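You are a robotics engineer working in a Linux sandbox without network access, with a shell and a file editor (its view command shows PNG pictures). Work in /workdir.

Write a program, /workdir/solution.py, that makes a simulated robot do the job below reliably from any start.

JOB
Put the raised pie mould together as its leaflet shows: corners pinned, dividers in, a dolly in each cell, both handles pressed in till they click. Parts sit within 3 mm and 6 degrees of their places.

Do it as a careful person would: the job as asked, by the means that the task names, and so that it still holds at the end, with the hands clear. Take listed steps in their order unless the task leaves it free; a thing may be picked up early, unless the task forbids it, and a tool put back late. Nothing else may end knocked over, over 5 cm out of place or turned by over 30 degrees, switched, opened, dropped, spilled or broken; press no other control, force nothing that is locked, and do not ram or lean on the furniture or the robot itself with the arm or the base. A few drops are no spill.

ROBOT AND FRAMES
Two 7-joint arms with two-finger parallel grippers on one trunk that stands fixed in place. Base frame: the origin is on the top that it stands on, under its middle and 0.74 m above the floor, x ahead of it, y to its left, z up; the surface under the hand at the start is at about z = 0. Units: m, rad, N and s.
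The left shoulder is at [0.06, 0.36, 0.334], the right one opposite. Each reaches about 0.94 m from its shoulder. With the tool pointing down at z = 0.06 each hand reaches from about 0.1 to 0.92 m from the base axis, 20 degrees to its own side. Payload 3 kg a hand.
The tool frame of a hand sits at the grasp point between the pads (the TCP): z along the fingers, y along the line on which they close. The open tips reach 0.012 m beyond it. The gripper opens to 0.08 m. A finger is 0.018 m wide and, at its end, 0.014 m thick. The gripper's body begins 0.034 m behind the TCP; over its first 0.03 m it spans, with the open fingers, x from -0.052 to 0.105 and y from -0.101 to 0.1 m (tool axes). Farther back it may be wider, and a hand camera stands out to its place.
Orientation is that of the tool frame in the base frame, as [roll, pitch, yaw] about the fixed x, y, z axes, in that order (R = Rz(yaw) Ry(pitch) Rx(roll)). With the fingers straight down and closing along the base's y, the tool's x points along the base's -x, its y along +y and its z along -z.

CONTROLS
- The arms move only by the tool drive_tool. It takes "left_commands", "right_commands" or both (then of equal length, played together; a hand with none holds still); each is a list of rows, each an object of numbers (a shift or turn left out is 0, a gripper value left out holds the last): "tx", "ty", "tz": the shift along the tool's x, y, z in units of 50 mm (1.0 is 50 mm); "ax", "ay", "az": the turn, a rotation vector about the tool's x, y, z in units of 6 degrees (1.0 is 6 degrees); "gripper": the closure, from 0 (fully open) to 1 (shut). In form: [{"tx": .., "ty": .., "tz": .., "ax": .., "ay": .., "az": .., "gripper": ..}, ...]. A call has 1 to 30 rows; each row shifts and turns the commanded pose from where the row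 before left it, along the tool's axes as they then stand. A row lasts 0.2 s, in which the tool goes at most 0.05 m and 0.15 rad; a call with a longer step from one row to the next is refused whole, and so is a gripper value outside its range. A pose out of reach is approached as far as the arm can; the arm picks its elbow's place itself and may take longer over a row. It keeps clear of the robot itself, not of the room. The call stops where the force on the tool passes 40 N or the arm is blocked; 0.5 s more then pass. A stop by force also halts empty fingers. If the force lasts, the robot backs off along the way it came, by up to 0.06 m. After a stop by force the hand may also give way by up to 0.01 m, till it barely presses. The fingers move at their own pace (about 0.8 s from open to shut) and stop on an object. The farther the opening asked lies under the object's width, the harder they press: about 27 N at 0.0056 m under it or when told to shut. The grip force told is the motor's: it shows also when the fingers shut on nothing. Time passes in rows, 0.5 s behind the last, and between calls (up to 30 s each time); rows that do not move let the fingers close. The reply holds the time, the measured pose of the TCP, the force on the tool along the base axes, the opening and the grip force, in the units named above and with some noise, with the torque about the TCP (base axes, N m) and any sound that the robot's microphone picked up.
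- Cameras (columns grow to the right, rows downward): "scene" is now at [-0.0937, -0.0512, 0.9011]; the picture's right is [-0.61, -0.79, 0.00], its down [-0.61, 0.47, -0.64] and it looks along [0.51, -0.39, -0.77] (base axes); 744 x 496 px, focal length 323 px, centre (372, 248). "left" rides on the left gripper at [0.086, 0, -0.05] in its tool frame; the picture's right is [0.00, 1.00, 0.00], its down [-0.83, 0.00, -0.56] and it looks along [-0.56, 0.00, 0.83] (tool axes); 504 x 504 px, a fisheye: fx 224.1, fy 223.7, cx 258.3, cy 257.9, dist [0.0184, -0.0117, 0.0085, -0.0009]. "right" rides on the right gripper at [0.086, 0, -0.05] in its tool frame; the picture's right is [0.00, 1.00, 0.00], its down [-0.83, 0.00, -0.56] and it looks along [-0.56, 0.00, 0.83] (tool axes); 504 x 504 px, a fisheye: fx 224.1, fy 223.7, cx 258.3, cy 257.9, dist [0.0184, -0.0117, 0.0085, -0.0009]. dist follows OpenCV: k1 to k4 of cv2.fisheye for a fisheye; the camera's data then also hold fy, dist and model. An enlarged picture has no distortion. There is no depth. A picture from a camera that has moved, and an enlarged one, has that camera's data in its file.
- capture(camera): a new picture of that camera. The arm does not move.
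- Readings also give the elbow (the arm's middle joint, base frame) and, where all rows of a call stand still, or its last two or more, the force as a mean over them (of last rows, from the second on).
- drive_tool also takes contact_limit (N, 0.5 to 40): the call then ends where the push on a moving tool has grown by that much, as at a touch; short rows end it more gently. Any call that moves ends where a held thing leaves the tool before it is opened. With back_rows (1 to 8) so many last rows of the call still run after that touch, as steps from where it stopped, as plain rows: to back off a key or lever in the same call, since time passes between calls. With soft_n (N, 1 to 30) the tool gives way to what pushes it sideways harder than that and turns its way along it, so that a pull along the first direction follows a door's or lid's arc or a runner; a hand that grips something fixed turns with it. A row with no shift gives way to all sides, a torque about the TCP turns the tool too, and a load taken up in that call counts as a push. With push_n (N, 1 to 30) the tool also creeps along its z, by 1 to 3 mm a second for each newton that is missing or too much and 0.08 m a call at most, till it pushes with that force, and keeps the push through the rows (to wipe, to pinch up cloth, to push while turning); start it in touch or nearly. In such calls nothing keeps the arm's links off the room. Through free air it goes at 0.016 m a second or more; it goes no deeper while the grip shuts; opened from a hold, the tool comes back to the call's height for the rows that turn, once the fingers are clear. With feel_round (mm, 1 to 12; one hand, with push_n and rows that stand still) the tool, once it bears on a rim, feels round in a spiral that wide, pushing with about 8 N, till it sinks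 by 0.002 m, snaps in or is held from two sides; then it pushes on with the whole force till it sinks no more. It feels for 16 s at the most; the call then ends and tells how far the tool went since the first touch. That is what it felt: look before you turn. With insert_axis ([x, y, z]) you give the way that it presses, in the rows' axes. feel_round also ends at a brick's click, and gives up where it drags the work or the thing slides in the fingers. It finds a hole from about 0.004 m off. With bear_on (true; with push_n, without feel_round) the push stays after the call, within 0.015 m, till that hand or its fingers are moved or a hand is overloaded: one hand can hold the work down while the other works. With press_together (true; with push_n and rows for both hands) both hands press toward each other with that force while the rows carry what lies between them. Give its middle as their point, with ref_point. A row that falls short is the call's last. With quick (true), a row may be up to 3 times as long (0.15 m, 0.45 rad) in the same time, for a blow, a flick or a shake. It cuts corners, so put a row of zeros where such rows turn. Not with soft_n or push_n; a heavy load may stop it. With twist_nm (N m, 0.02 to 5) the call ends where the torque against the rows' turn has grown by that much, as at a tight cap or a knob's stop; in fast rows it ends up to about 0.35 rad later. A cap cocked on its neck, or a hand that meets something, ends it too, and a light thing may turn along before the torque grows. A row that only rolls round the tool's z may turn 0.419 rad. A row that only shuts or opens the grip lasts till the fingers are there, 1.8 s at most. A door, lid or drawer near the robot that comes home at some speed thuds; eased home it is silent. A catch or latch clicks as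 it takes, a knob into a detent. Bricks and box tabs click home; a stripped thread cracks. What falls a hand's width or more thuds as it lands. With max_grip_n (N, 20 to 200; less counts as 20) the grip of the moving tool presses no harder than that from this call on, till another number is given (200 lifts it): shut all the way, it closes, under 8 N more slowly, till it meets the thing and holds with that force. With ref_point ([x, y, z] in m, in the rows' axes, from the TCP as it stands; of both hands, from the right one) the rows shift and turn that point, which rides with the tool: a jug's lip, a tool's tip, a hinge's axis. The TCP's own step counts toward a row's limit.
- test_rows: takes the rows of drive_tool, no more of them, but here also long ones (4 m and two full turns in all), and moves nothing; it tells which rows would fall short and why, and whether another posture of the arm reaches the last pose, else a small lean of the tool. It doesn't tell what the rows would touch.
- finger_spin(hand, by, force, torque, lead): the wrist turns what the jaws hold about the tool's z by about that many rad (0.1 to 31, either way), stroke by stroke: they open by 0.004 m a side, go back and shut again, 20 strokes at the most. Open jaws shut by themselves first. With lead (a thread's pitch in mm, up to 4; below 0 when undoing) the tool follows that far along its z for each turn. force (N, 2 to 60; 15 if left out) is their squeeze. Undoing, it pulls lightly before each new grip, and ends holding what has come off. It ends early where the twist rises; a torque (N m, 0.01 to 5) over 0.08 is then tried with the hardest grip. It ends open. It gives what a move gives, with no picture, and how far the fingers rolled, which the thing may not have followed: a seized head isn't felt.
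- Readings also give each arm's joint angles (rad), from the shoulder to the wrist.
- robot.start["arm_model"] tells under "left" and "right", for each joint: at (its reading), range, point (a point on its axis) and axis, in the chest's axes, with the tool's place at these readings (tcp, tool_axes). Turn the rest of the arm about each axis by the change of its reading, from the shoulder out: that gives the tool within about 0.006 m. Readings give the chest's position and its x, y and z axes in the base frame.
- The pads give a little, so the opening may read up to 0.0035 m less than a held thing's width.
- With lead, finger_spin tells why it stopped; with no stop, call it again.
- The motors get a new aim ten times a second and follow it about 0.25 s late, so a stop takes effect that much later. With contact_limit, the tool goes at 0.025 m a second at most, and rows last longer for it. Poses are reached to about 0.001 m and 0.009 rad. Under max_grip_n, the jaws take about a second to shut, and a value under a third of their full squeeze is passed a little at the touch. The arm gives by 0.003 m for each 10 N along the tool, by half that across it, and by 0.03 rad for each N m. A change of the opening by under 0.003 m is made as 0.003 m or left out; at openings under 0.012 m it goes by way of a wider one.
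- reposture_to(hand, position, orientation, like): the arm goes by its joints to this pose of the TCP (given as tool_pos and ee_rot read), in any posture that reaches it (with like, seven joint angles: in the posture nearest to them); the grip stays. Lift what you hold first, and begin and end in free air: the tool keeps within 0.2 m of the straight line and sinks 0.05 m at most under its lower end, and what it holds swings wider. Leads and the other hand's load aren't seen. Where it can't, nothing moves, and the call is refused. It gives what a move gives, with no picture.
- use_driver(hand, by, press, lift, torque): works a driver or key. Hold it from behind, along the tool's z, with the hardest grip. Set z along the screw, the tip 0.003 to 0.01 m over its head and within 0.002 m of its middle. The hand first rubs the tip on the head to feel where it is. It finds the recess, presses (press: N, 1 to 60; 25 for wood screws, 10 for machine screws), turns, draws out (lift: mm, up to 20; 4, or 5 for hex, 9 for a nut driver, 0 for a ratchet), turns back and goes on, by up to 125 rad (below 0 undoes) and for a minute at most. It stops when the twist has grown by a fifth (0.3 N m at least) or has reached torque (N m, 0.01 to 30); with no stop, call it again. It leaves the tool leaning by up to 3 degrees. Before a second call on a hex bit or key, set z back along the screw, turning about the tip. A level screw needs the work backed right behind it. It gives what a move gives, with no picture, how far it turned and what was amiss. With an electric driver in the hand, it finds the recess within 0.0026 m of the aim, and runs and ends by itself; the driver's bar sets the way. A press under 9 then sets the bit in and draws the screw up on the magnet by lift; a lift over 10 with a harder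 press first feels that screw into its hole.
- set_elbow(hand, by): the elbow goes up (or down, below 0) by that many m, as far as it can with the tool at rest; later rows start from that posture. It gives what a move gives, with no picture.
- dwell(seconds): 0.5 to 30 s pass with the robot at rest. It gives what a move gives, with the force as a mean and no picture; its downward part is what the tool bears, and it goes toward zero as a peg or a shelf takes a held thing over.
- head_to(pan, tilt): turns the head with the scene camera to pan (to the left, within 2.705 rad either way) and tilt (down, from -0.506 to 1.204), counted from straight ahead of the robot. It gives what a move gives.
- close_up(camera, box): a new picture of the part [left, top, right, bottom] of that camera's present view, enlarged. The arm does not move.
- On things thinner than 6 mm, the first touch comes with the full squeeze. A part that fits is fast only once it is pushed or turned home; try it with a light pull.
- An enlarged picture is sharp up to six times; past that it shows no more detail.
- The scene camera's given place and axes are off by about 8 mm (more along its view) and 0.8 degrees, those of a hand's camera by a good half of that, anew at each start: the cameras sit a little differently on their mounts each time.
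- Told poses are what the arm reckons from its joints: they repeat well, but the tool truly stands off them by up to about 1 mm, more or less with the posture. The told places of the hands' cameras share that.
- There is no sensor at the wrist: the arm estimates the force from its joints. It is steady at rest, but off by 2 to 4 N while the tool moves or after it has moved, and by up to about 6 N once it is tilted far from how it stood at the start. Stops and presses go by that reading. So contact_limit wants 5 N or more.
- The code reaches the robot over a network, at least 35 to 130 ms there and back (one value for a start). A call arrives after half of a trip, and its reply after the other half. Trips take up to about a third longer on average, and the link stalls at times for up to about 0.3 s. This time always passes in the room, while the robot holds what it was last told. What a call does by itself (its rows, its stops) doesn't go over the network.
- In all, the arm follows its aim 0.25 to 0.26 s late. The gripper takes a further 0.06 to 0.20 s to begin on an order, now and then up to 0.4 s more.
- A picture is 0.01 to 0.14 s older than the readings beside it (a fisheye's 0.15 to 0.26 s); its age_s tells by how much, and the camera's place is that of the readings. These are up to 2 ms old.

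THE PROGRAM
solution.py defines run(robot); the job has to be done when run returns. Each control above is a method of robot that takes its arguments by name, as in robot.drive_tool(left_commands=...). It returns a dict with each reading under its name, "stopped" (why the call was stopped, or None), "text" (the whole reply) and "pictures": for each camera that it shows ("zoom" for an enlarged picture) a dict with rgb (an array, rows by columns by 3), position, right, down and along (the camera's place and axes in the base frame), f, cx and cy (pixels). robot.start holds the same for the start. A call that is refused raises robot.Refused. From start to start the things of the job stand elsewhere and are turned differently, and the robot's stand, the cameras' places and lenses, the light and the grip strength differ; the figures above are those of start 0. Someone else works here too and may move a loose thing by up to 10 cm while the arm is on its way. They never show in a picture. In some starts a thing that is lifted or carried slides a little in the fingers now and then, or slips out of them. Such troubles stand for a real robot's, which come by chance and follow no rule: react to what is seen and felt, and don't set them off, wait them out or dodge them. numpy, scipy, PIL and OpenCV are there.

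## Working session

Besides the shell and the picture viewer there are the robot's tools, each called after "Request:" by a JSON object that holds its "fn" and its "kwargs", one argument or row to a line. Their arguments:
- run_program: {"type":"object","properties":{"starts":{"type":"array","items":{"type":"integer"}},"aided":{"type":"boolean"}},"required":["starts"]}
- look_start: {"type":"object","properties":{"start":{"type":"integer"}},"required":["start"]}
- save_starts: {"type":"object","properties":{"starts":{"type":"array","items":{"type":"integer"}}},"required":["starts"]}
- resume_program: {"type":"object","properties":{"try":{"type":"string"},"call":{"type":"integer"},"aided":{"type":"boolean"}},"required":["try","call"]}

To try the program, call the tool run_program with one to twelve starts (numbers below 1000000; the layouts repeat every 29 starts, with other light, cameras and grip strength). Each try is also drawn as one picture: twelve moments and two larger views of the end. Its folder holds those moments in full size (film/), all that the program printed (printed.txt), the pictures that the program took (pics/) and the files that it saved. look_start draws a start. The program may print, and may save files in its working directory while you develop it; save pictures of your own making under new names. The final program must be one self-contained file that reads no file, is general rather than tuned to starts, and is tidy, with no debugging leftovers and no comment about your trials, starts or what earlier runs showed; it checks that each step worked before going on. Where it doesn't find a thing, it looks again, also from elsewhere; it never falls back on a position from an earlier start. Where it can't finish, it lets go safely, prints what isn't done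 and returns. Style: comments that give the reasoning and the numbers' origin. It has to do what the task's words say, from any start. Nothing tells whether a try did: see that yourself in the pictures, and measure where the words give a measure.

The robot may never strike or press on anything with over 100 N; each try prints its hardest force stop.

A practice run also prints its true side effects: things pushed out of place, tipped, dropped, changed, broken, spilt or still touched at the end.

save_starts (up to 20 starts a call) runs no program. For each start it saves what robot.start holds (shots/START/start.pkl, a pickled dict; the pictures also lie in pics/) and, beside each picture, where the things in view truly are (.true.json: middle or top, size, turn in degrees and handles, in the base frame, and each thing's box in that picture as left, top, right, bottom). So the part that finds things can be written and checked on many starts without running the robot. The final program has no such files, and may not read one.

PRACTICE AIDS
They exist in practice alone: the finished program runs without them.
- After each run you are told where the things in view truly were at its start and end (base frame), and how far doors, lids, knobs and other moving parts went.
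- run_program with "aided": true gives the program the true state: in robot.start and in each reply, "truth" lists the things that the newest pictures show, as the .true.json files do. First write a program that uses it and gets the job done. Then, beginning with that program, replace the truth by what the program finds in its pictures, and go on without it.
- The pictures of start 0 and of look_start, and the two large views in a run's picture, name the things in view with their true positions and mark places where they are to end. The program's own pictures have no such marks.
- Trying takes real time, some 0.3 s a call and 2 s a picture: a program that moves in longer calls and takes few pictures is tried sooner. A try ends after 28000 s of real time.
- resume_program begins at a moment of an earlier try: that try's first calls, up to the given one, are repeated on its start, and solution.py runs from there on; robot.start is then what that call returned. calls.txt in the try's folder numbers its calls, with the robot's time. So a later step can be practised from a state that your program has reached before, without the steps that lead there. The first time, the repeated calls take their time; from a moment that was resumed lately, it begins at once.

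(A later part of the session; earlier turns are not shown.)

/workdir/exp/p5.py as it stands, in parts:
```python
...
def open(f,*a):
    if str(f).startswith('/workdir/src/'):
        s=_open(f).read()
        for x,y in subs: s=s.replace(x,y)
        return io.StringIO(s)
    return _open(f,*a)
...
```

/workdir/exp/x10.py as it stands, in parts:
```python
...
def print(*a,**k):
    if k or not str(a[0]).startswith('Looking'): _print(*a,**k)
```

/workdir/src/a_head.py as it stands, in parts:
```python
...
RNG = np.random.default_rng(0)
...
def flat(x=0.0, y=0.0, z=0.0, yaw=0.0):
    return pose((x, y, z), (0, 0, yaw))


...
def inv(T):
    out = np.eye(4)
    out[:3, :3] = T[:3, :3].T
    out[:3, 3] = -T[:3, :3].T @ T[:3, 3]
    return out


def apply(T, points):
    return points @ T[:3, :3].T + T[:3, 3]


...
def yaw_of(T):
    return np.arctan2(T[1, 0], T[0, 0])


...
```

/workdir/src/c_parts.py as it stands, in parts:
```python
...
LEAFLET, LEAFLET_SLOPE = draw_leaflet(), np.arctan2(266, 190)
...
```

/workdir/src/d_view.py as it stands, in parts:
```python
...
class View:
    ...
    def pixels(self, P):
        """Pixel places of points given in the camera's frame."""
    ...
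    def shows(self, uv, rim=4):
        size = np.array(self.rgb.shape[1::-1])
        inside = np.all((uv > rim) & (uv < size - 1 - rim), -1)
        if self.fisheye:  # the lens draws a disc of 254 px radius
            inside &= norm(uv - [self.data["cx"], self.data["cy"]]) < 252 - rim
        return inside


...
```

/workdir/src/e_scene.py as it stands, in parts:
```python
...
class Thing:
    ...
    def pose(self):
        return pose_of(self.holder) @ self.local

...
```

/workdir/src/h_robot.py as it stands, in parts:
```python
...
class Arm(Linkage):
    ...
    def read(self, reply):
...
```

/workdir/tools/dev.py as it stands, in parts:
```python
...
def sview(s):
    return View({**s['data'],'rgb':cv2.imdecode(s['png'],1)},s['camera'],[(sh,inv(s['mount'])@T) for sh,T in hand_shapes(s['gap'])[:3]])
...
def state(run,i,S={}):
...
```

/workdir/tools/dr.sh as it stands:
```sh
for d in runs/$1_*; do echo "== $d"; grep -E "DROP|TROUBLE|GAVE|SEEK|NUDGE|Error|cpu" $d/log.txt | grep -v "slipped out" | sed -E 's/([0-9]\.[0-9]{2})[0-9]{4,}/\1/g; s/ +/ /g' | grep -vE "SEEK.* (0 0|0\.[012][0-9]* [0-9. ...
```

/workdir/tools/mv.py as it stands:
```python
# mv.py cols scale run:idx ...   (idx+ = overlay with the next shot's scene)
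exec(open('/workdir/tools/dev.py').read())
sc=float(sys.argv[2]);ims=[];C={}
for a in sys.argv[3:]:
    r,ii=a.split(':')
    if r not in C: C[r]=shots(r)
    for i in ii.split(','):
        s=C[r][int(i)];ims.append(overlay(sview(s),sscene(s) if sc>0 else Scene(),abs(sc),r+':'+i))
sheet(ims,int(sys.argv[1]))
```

View /workdir/view/a.png

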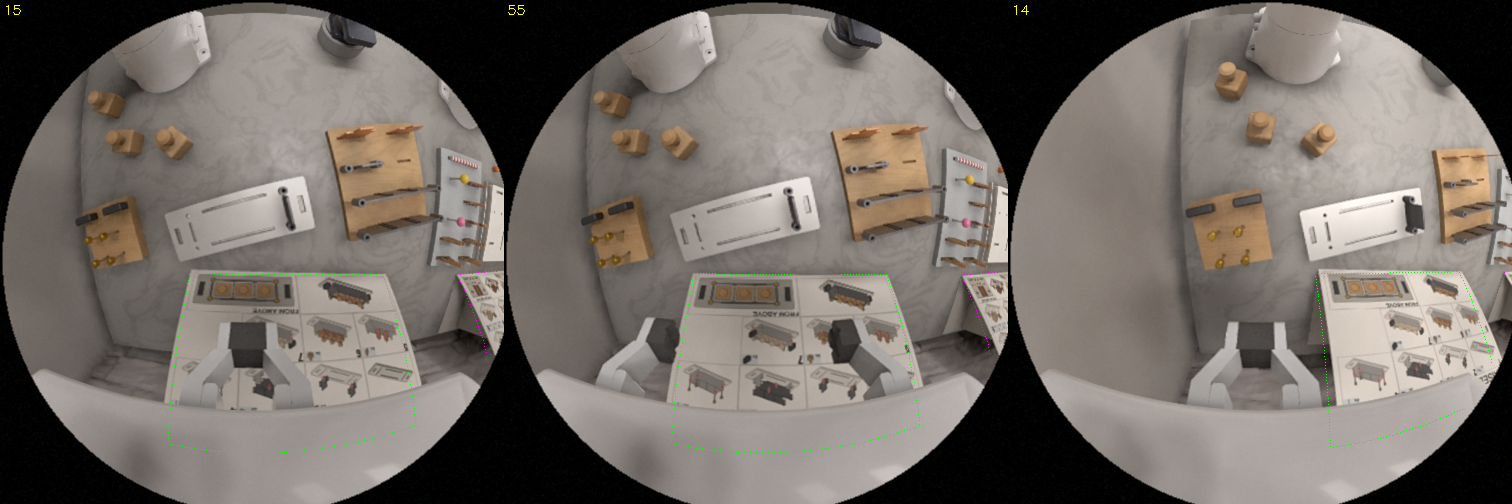

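```bash
cd /workdir && cat > exp/w6.py <<'EOF'
exec(open('/workdir/tools/dev.py').read())
from scipy.optimize import minimize
def lines(x):
    T=flat(x[0],x[1],0,x[2]);w,s=x[3],x[4];d=np.array([0,np.cos(s),np.sin(s)]);u=np.linspace(.01,.2,40)[:,None]
    return [(apply(T,np.linspace([-w,0,.002],[w,0,.002],40)),apply(T,np.linspace([-w,0,.002],[w,0,.002],40)+.002*d))]+[(apply(T,[k*w,0,.002]+u*d),apply(T,[k*(w-.002),0,.002]+u*d)) for k in(-1,1)]
for run in ['043_start%d'%k for k in (151,140,141,144,147)]:
    sc,arm,S=state(run,9);V=[sview(s) for s in S[3:7] if not s['things']];T=min(sc.things[:2],key=lambda t:t.pose[1,3]).pose
    G=[cv2.GaussianBlur(v.log.mean(2),(0,0),.7) for v in V]
    def f(x):
        t=0
        for v,g in zip(V,G):
            for P,Q in lines(x):
                a,b=(v.pixels(apply(inv(v.camera),W)) for W in(Q,2*P-Q));ok=v.shows(a)&(a[:,1]<395)
                t+=(ok*np.clip(map_coordinates(g,a.T[::-1],order=1)-map_coordinates(g,b.T[::-1],order=1),-.3,.3)).sum()
        return -t
    x0=np.r_[T[:2,3],yaw_of(T),.21,LEAFLET_SLOPE];sg=np.array([.004,.006,.015,.004,.12]);X_=x0+sg*RNG.normal(size=(1500,5));X_=sorted(X_,key=f)[:4]
    r=min((minimize(lambda z:f(z*sg),x/sg,method='Nelder-Mead',options=dict(initial_simplex=x/sg+np.r_[np.zeros((1,5)),.3*np.eye(5)])) for x in X_),key=lambda r:r.fun);x=r.x*sg
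    print(run,x-x0,'slope %.1f'%np.degrees(x[4]),'w %.4f'%x[3],round(r.fun),round(f(x0)),x[:3])
print(np.degrees(LEAFLET_SLOPE))
EOF
python exp/w6.py; ls shots | head -40 | tr '\n' ' '
```

```text
043_start151 [ 0.    -0.002  0.002  0.002  0.112] slope 60.9 w 0.2124 -89 -52 [ 0.511 -0.099 -1.611]
043_start140 [ 0.    -0.001  0.002  0.002  0.109] slope 60.7 w 0.2116 -92 -53 [ 0.475 -0.174 -1.568]
043_start141 [ 0.     0.005 -0.001  0.001  0.102] slope 60.3 w 0.2113 -107 -74 [ 0.504 -0.554 -1.657]
043_start144 [-0.001  0.002  0.002  0.002  0.091] slope 59.6 w 0.2115 -117 -70 [ 0.526 -0.456 -1.552]
043_start147 [-0.     0.002  0.001  0.001  0.094] slope 59.9 w 0.2109 -119 -71 [ 0.498 -0.417 -1.543]
54.46232220802562
```

View /workdir/start0/pics/000_scene.png

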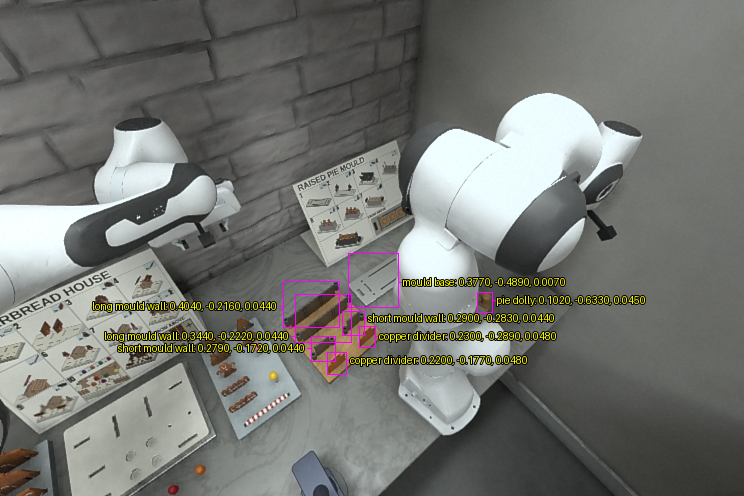

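```bash
cd /workdir && for s in 140 143 146; do echo == $s; grep -E "DROP|TROUBLE|SEEK|NUDGE|KNOCK|PICK|LAY" runs/044_start$s/log.txt | grep -v "slipped out" | sed -E 's/([0-9]\.[0-9]{2})[0-9]{4,}/\1/g; s/ +/ /g' | cut -c1-90 | uniq -f1 | head -24; done; python tools/mv.py 4 0.7 044_start140:-7,-4,-3,-2
```

```text
== 140
[8] DROP short wall lift [0.202 0.115 0.086] 53.2
[14] SEEK short wall [0.229 0.115 0.023] [-0.02 -1. 0.02] 0.52 190.09
[20] NUDGE short wall [0.208 0.059 0.021] [0.01 0.061] [ 0.203 -0.071 -0.977]
[27] SEEK short wall [0.244 0.166 0.015] [-0.277 0.961 0.015] 0.55 266.35
[33] PICK 2.09 0.068 [0.01 0.003 0.034] [ 0.057 -0.998 0.001]
[35] TROUBLE the short wall did not come out freely
[41] SEEK short wall [0.238 0.168 0.018] [ 0.289 -0.957 0.007] 0.46 193.03
[44] PICK 2.01 0.068 [-0.011 -0.002 0.034] [-0.12 0.993 -0.01 ]
[67] DROP long wall transit [ 0.39 -0.048 0.152] 474.5
[73] SEEK long wall [ 0.185 -0.274 0.051] [-0.118 0.082 -0.99 ] 0.24 24.88
[76] SEEK long wall [ 0.449 -0. 0.008] [-0.003 1. 0.012] 0.62 253.63
[76] PICK 6.13 0.06 [-0.078 0.005 0.038] [ 0.021 -1. 0. ]
[127] SEEK pin [ 0.386 -0.469 0.049] [-0.044 -0.011 0.999] 0.56 101.34
[137] DROP divider transit [ 0.313 -0.182 0.138] 1022.3
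[143] SEEK divider [ 0.286 -0.178 0.086] [-0.856 0.386 0.344] 0.58 210.88
[143] PICK 1.28 0.003 [-0.002 0. 0.039] [ 0.905 -0.024 -0.424]
[157] TROUBLE the left hand met the divider too early
[200] DROP dolly transit [ 0.332 -0.427 0.158] 1553.8
[204] SEEK dolly [ 0.135 -0.533 0.022] [0.998 0.06 0.014] 0.60 95.95
[204] TROUBLE the hand has no way to get at the dolly
[208] SEEK dolly [ 0.135 -0.534 0.02 ] [ 0.998 0.061 -0.003] 0.57 98.61
[208] TROUBLE the hand has no way to get at the dolly
[212] SEEK dolly [ 0.135 -0.532 0.022] [ 1. 0.021 -0.016] 0.60 100.01
[212] TROUBLE the hand has no way to get at the dolly
== 143
[18] DROP short wall transit [ 0.445 -0.433 0.203] 126.5
[25] SEEK short wall [ 0.328 -0.498 0.022] [-0.003 -1. -0.015] 0.61 329.56
[25] PICK 2.50 0.07 [ 0.007 -0.001 0.034] [0.001 0.985 0.174]
[55] DROP long wall transit [ 0.376 -0.393 0.137] 361.5
[62] SEEK long wall [ 0.433 -0.362 0.022] [-0.057 -0.998 0.006] 0.62 306.53
[62] PICK 4.28 0.068 [ 0.033 -0.007 0.034] [ 0.06 0.998 -0.019]
[99] TROUBLE the pin did not come out freely
[106] SEEK pin [ 0.373 -0.737 0.048] [ 0.057 -0.049 0.997] 0.60 140.82
[122] DROP divider lift [ 0.244 -0.309 0.063] 858.0
[129] SEEK divider [ 0.245 -0.309 0.047] [-0.001 -0.076 0.997] 0.58 147.56
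[137] DROP dolly transit [ 0.241 -0.645 0.133] 950.6
[144] SEEK dolly [ 0.093 -0.524 0.022] [ 0.003 -1. -0.002] 0.55 205.96
[151] PICK 6.46 0.033 [-0. -0.002 0.078] [ 0.08 0.981 -0.174]
[172] TROUBLE the fingers shut to 0.0 mm on the dolly
[179] SEEK dolly [ 0.162 -0.65 0.044] [ 0.001 -0.013 1. ] 0.37 132.39
[187] DROP handle transit [ 0.423 -0.552 0.141] 1358.2
[194] SEEK handle [ 0.284 -0.666 0.042] [0.005 0.069 0.998] 0 0
[195] SEEK handle [ 0.387 -0.88 0.022] [ 0.202 -0.388 0.899] 0.27 64.77
[198] SEEK handle [ 0.416 -0.776 0.003] [-0.022 0.992 0.123] 0.34 190.87
[199] SEEK handle [ 0.375 -0.875 0.028] [0.607 0.419 0.675] 0.21 56.03
[202] SEEK handle [ 0.417 -0.775 0.007] [-0.011 -1. -0.028] 0.52 184.55
[202] PICK 6.51 0.047 [-0.008 -0.011 0.019] [-0.001 0.999 -0.035]
[209] TROUBLE the arm was stopped on its way
== 146
[8] DROP short wall transit [ 0.338 -0.075 0.142] 53.1
[14] SEEK short wall [ 0.354 -0.077 0.048] [ 0.003 -0.478 0.878] 0.45 158.29
[14] PICK 4.61 0.06 [ 0. -0.001 0.061] [-0.012 0.53 -0.848]
[16] TROUBLE the fingers met something at the short wall
[22] SEEK short wall [ 0.376 -0.076 0.045] [-0.002 -0.064 0.998] 0.38 125.27
[22] PICK 4.91 0.066 [ 0. -0. 0.05] [-0.029 0.06 -0.998]
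[23] TROUBLE the short wall is not where it was
[29] SEEK short wall [ 0.377 -0.076 0.044] [-0.004 -0.041 0.999] 0 0
[32] SEEK short wall [ 0.374 -0.015 0.048] [0.471 0.167 0.866] 0 0
[32] TROUBLE the arm was stopped on its way
[38] SEEK short wall [ 0.353 -0.077 0.048] [-0.002 -0.496 0.868] 0.39 130.13
[38] PICK 5.01 0.06 [ 0. -0.001 0.061] [-0.079 0.519 -0.851]
[40] TROUBLE the fingers met something at the short wall
[46] SEEK short wall [ 0.376 -0.074 0.043] [0.005 0.056 0.998] 0.37 94.29
[46] PICK 5.10 0.069 [-0. 0. 0.05] [ 0.004 -0.057 -0.998]
[48] TROUBLE the fingers met something at the short wall
[54] SEEK short wall [ 0.345 -0.08 0.042] [ 0.005 -0.804 0.594] 0.37 116.73
[54] NUDGE short wall [ 0.321 -0.019 0.036] [ 0.022 -0.064] [ 0.01 0.001 -1. ]
[61] SEEK short wall [ 0.354 -0.134 0.04 ] [-0.018 0.825 0.564] 0.55 184.21
[61] PICK 6.67 0.07 [-0. 0.001 0.061] [ 0.21 -0.725 -0.656]
[63] TROUBLE the fingers shut to 40.7 mm on the short wall
[69] SEEK short wall [ 0.361 -0.104 0.024] [ 0.005 -1. -0.021] 0.58 184.83
[72] KNOCKED long wall
[75] SEEK long wall [ 0.407 -0.277 0.066] [0.479 0.539 0.693] 0.24 32.48
```

View /workdir/view/a.png

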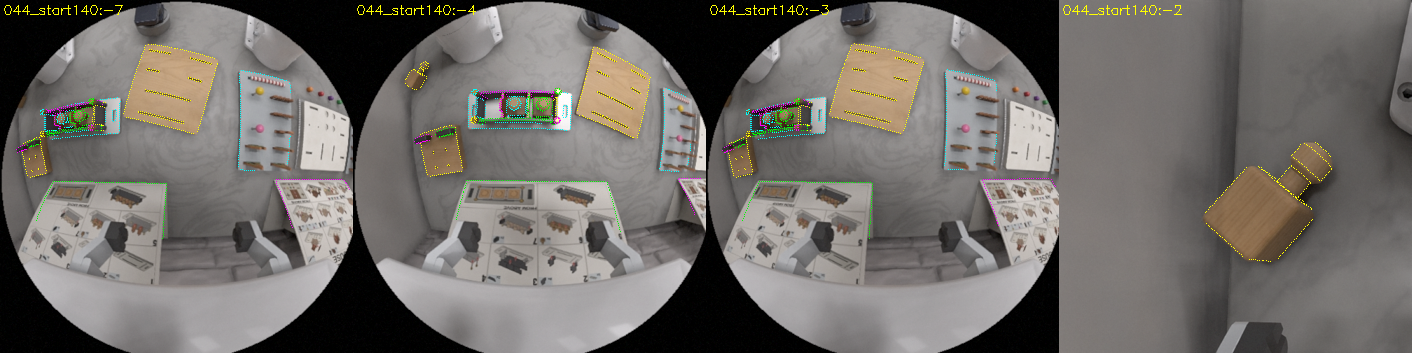

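```bash
cd /workdir && ls && wc -l src/* && cat tools/ed.py && cat src/c_parts.py
```

```text
bak
cases.json
exp
pics
runs
shots
solution.py
src
start0
tools
view
   107 src/a_head.py
   110 src/b_shape.py
   255 src/c_parts.py
   153 src/d_view.py
   357 src/e_scene.py
   195 src/e_stray.py
   206 src/f_arm.py
   328 src/g_plan.py
   277 src/g_rescue.py
   146 src/h_robot.py
   716 src/i_job.py
  2850 total
def sub(f,*pairs):
    f='/workdir/src/'+f if '/' not in f else f
    s=open(f).read()
    for a,b in zip(pairs[::2],pairs[1::2]):
        assert s.count(a)==1,(f,a,s.count(a))
        s=s.replace(a,b)
    open(f,'w').write(s)
def between(f,a,b,new):
    f='/workdir/src/'+f;s=open(f).read();assert s.count(a)==1,(a,s.count(a));i=s.index(a);j=s.index(b,i) if b else len(s)
    open(f,'w').write(s[:i]+new+s[j:])

# -------------------------------------------------------------------------- drawings
# Sizes in mm, measured on the kit.  Each origin is the middle of the thing's underside.

def draw_board(half_x, half_y, height):
    s = Shape()
    s.block((-half_x, half_x), (-half_y, half_y), (0, height))
    for k in (-1, 1):  # the corners are rounded, so the lines stop short of them
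        s.line((5 - half_x, k * half_y, height), (half_x - 5, k * half_y, height))
        s.line((k * half_x, 5 - half_y, height), (k * half_x, half_y - 5, height))
    return s


def draw_base():
    s = draw_board(135.7, 49.85, 14)
    for k in (-1, 1):
        s.frame(0, k * 32, 14, 61.3, 3.3)
        s.frame(k * 90, 0, 14, 3.3, 19.3)
        s.frame(k * 120, 0, 14, 5.3, 16.3)
        s.ring(k * 90, 32, 14, 4.1)
        s.ring(k * 90, -32, 14, 4.1)
    return s


def draw_rack():
    s = draw_board(100, 110, 18)
    for k in (-1, 1):
        s.frame(0, 60 + k * 30, 18, 60.5, 2.4)
        s.frame(k * 56, -30, 18, 18.5, 2.4)
        s.frame(k * 56, -90, 18, 30.4, 2.1)
    return s


def draw_block():
    s = draw_board(65, 65, 32)
    for k in (-1, 1):
        s.ring(k * 22.4, -2, 32, 2.9)
        s.ring(k * 22.4, 43, 32, 2.9)
        s.frame(k * 41, -47, 32, 15.5, 4.6)
    return s


def draw_wall(outline, knuckle_x, knuckle_z):
    s = Shape()
    s.plate(outline, 3.9)
    s.slab(outline[:3], 3.9)
    s.slab(outline[3:], 3.9)
    for x in (-knuckle_x, knuckle_x):
        s.turned(x, [(7.25, z) for z in knuckle_z])
        s.ring(x, 0, knuckle_z[1], 4.5)  # the funnel that takes the pin
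    return s


def draw_short_wall():
    outline = [(16.5, 0), (18, 1.5), (18, 8), (24.8, 8), (23.75, 64.7), (20.95, 68)]
    return draw_wall(outline, 32, (8, 36.2))


def draw_long_wall():
    s = draw_wall([(58.5, 0), (60, 1.5), (60, 8), (79, 8), (82.2, 11.2), (82.2, 68)],
                  90, (37, 68))
    for x in (-32.7, -25.3, 25.3, 32.7):  # ribs for the dividers, on the -y face only
        s.block((x - 1.7, x + 1.7), (-5, -2), (8, 65))
        for side in (-1.7, 1.7):
            s.line((x + side, -5, 8), (x + side, -5, 63))
    return s


def draw_divider():
    s = Shape()
    outline = [(27.9, 0), (29.5, 1.6), (29.5, 56), (16, 56), (12.9, 78)]
    s.plate(outline, 2.9)
    s.slab(outline[:3], 2.9)
    s.slab(outline[3:], 2.9)
    return s


def draw_pin():
    s = Shape()
    s.turned(0, [(1.0, 0), (2.5, 2), (2.5, 67)])
    s.turned(0, [(7, 67), (7, 81), (5, 83)])
    return s


def draw_dolly():
    s = Shape()
    s.rounded(22.2, 22.2, 0.6, 51, 4.3)
    s.turned(0, [(8.85, 51), (8.85, 65.7)])
    s.turned(0, [(8.85, 65.7), (13.4, 71), (13.4, 83.7), (8.1, 89.5)])
    return s


def draw_handle():
    s = Shape()
    s.rounded(23.9, 7.9, 8, 38, 3.5)
    tab = [(13.5, 0), (15, 1.5), (15, 8)]
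    s.plate(tab, 8)
    s.slab(tab, 8)
    return s


def draw_leaflet():
    """From the middle of its lower edge; the sheet leans back on a wedge."""
    s = Shape()
    s.solid([(x, y, z) for x in (-210, 210) for y, z in ((0, 0), (190, 0), (190, 268), (0, 2))])
    s.line((-210, 0, 2), (210, 0, 2))
    for x in (-210, 210):
        s.line((x, 0, 2), (x, 95, 135))
    return s


def draw_tray():
    """The other kit's tray beside the rack, with boxes round the sweets that stand in it."""
    s = draw_board(140, 85, 18)
    s.block((-127, -113), (-64, 64), (18, 34))
    s.block((-78, 30), (-2, 77), (18, 80))
    for lolly, tree in (-72, 69), (24, 119):
        s.block((lolly - 11, lolly + 11), (-61, -39), (18, 74))
        s.block((tree - 5, tree + 5), (-73, 73), (18, 50))
        s.block((tree - 5, tree + 5), (-63, 63), (50, 98))
    return s


def draw_finger():
    """In the tool's frame, with its pad's face at y = 0."""
    s = Shape()
    s.block((-8.9, 8.9), (0, 14.3), (-5.2, 10.3))
    slant = np.linspace((8.9, 8.15, 15.5, -5.2), (10, 18.1, 26.6, -24), 3)
    for ends in (slant[:2], slant[1:]):
        s.solid([(k * x, y, z) for k in (-1, 1) for x, *ys, z in ends for y in ys])
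    s.block((-10, 10), (11, 27), (-40, -25))
    return s


def draw_hand_edges(gap):
    """What the hand's camera sees of the palm and of the fingers at that opening."""
    s = Shape()
    s.line((16.2, -80, -35.15), (16.2, 80, -35.15))
    edges = [((8.5, 1, 9.5), (8.5, 14, 9.5)), ((8.5, 1, -5.7), (8.5, 9.5, -5.7)),
             ((-8.5, 1, -5.9), (-8.5, 8.5, -5.9)), ((8.5, 8.3, -5.7), (-8.5, 8.1, -5.9)),
             ((8.5, 9.4, -5), (8.5, 9.3, 10)), ((8.5, 14.5, -5), (8.5, 14.35, 9)),
             ((8.5, 7.5, -5.2), (10, 18.3, -24)), ((8.5, 15.25, -5.2), (10, 26.2, -24)),
             ((-8.5, 7.15, -5.2), (-9.7, 14.8, -18.4))]
    for ends, side in itertools.product(np.array(edges) + (0, gap / MM / 2, 0), (-1, 1)):
        s.line(*ends * (1, side, 1))
    return s


def draw_palm():
    s = Shape()
    s.slab([(10, -34), (16.2, -35.2), (21, -38), (21, -46)], 208)
    for half, zs in ((25, (-65, -46)), (32, (-118, -65))):
        s.block((-half, half), (-104, 104), zs)
    s.block((-52, -24), (-17, 17), (-83, -45))     # plug
    s.block((-32, 32), (-92, 92), (-158, -118))    # cable and wrist buttons
    return s


def draw_camera():
    s = Shape()
    s.block((74, 113), (-14, 14), (-86, -49))
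    s.block((28, 80), (-7, 7), (-105, -70))        # bracket
    return s


BASE, RACK, BLOCK, TRAY = draw_base(), draw_rack(), draw_block(), draw_tray()
LEAFLET, LEAFLET_SLOPE = draw_leaflet(), np.arctan2(266, 190)
FINGER, PALM, CAMERA = draw_finger(), draw_palm(), draw_camera()
TABLE, SHEET, WEDGE = Shape(), Shape(), Shape()
TABLE.block((-2000, 2000), (-2000, 2000), (-100, 0))
SHEET.block((-210, 210), (0, 327), (-60, 2))  # the leaflet, and the wedge behind it
WEDGE.block((-210, 210), (95, 190), (0, 133))


# A way to take a part.  floor: height on the part down to which the fingertips go; the deeper,
# the farther a part can slide before it is lost.  width: between the pads.  heading: of the
# tool's x in degrees, None for any.  shift: along that heading.  slant: of the line on which
# the fingers close; with it, the tips go 4 mm beyond the floor.
Hold = collections.namedtuple("Hold", "floor width heading shift slant cost", defaults=(0,) * 4)


class Kind:
    """A sort of part.

    turns:  in how many turns about the upright it fits its place; None for any
    gates:  heights above its place at which it has to meet a slot, a hole or a groove
    wobble: by how many mrad it may turn in a slot, about its own x, y and z
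    places: (x, y, z, yaw in degrees) on the base, from the leaflet's plan
    sunk:   how deep it stands in its place, so that no finger can hold it below that
    """

    def __init__(self, name, shape, holds, turns, gates, wobble, places, sunk=0):
        self.name, self.shape, self.holds, self.turns = name, shape, holds, turns
        self.gates, self.sunk = np.array(gates) * MM, sunk * MM
        self.play = (1.3, 1.3, 0.7, *wobble)
        self.places = [in_mm(*place) for place in places]

    def symmetries(self):
        return [flat(yaw=yaw) for yaw in np.linspace(0, 2 * PI, self.turns or 16, endpoint=False)]


def in_mm(x, y, z, yaw=0):
    return flat(x * MM, y * MM, z * MM, np.radians(yaw))


SHORT = Kind("short wall", draw_short_wall(),
             [Hold(42, 4), Hold(48, 4), Hold(42, 47.3, 90, cost=3)], turns=2, gates=[8],
             wobble=(30, 3, 15), places=[(90, 0, 6, 90), (-90, 0, 6, 90)])
LONG = Kind("long wall", draw_long_wall(),
            [Hold(42, 4), Hold(48, 4), Hold(42, 4, 0, 45), Hold(42, 4, 0, -45), Hold(58, 4, cost=7)],
            turns=1, gates=[32, 8], wobble=(30, 2, 8), places=[(0, 32, 6, 0), (0, -32, 6, 180)])
PIN = Kind("pin", draw_pin(), [Hold(60, 14, None)], turns=None, gates=[67], wobble=(25, 25, 0),
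           places=[(x, y, 7) for x in (90, -90) for y in (32, -32)], sunk=67)
DIVIDER = Kind("divider", draw_divider(),
               [Hold(51, 3), Hold(60, 3), Hold(40, 59, 90, cost=5)], turns=2, gates=[60],
               wobble=(30, 3, 12), places=[(29, 0, 14, 90), (-29, 0, 14, 90)])
# The knob's two cones face each other at 0.72 rad: held so, the hand fits into a corner.
DOLLY = Kind("dolly", draw_dolly(),
             [Hold(63, 27, None), Hold(71, 27, None),
              Hold(78, 28, None, 0, 0.72), Hold(78, 28, None, 0, -0.72)], turns=4, gates=[78],
             wobble=(3, 3, 30), places=[(0, 0, 14), (59, 0, 14), (-59, 0, 14)])
# Beside the short wall there is room only for fingers that hold a handle by its ends.
HANDLE = Kind("handle", draw_handle(),
              [Hold(12, 48, 90), Hold(17, 48, 90), Hold(22, 48, 90), Hold(24, 48, 90, 4),
               Hold(24, 48, 90, -4), Hold(12, 16), Hold(20, 16)], turns=2, gates=[8],
              wobble=(5, 3, 25), places=[(120, 0, 6, 90), (-120, 0, 6, 90)])
ORDER = (SHORT, LONG, PIN, DIVIDER, DOLLY, HANDLE)

# Where a part can be pinched once it has fallen, or when it is passed from hand to hand:
# (range of x, either side; range of z; its axis along which the fingers close, None where it is
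# round; its width there).
PINCHES = {
    SHORT: [((0, 0), (48, 62), X, 48), ((0, 14), (34, 34), Z, 68),
            ((36, 38), (22, 22), Z, 28), ((0, 14), (50, 58), Y, 4), ((0, 8), (12, 18), Y, 4)],
    LONG: [((0, 54), (34, 34), Z, 68), ((72, 78), (38, 38), Z, 60), ((94, 96), (52, 53), Z, 31),
           ((0, 66), (48, 56), Y, 4), ((60, 66), (18, 24), Y, 4)],
    PIN: [((0, 0), (72, 77), None, 14), ((0, 0), (12, 54), None, 5)],
    DIVIDER: [((0, 0), (8, 50), X, 59), ((27, 30), (28, 28), Z, 56), ((0, 4), (60, 68), Y, 3),
              ((0, 18), (11, 45), Y, 3)],
    DOLLY: [((0, 0), (75, 79), None, 27), ((0, 0), (9, 42), Y, 44), ((0, 0), (9, 42), X, 44)],
    HANDLE: [((0, 0), (14, 32), X, 48), ((0, 8), (19, 19), Z, 38), ((0, 20), (14, 32), Y, 16)],
}

# Least and most of a part's (brightness, red over blue), as logarithms of ratios to the grey
# table's.  The walls' steel is bluish (-0.1), wood (0.4), copper and brass are warm.
BLUISH, BLACK, WARM = ((-9, -9), (0.5, -0.02)), ((-9, -9), (-0.3, 0)), ((-9, 0.2), (9, 9))
COLOURS = {SHORT: BLUISH, LONG: BLUISH, HANDLE: BLACK, PIN: WARM, DIVIDER: WARM, DOLLY: WARM}

# The slots and holes of the two wooden holders in which the kit stands.
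IN_RACK = ([(LONG, in_mm(0, y, 10)) for y in (30, 90)]
           + [(SHORT, in_mm(x, -30, 10)) for x in (-56, 56)]
           + [(DIVIDER, in_mm(x, -90, 9)) for x in (-56, 56)])
IN_BLOCK = ([(PIN, in_mm(x, y, 6)) for x in (-22.4, 22.4) for y in (-2, 43)]
            + [(HANDLE, in_mm(x, -47, 24)) for x in (-41, 41)])
```

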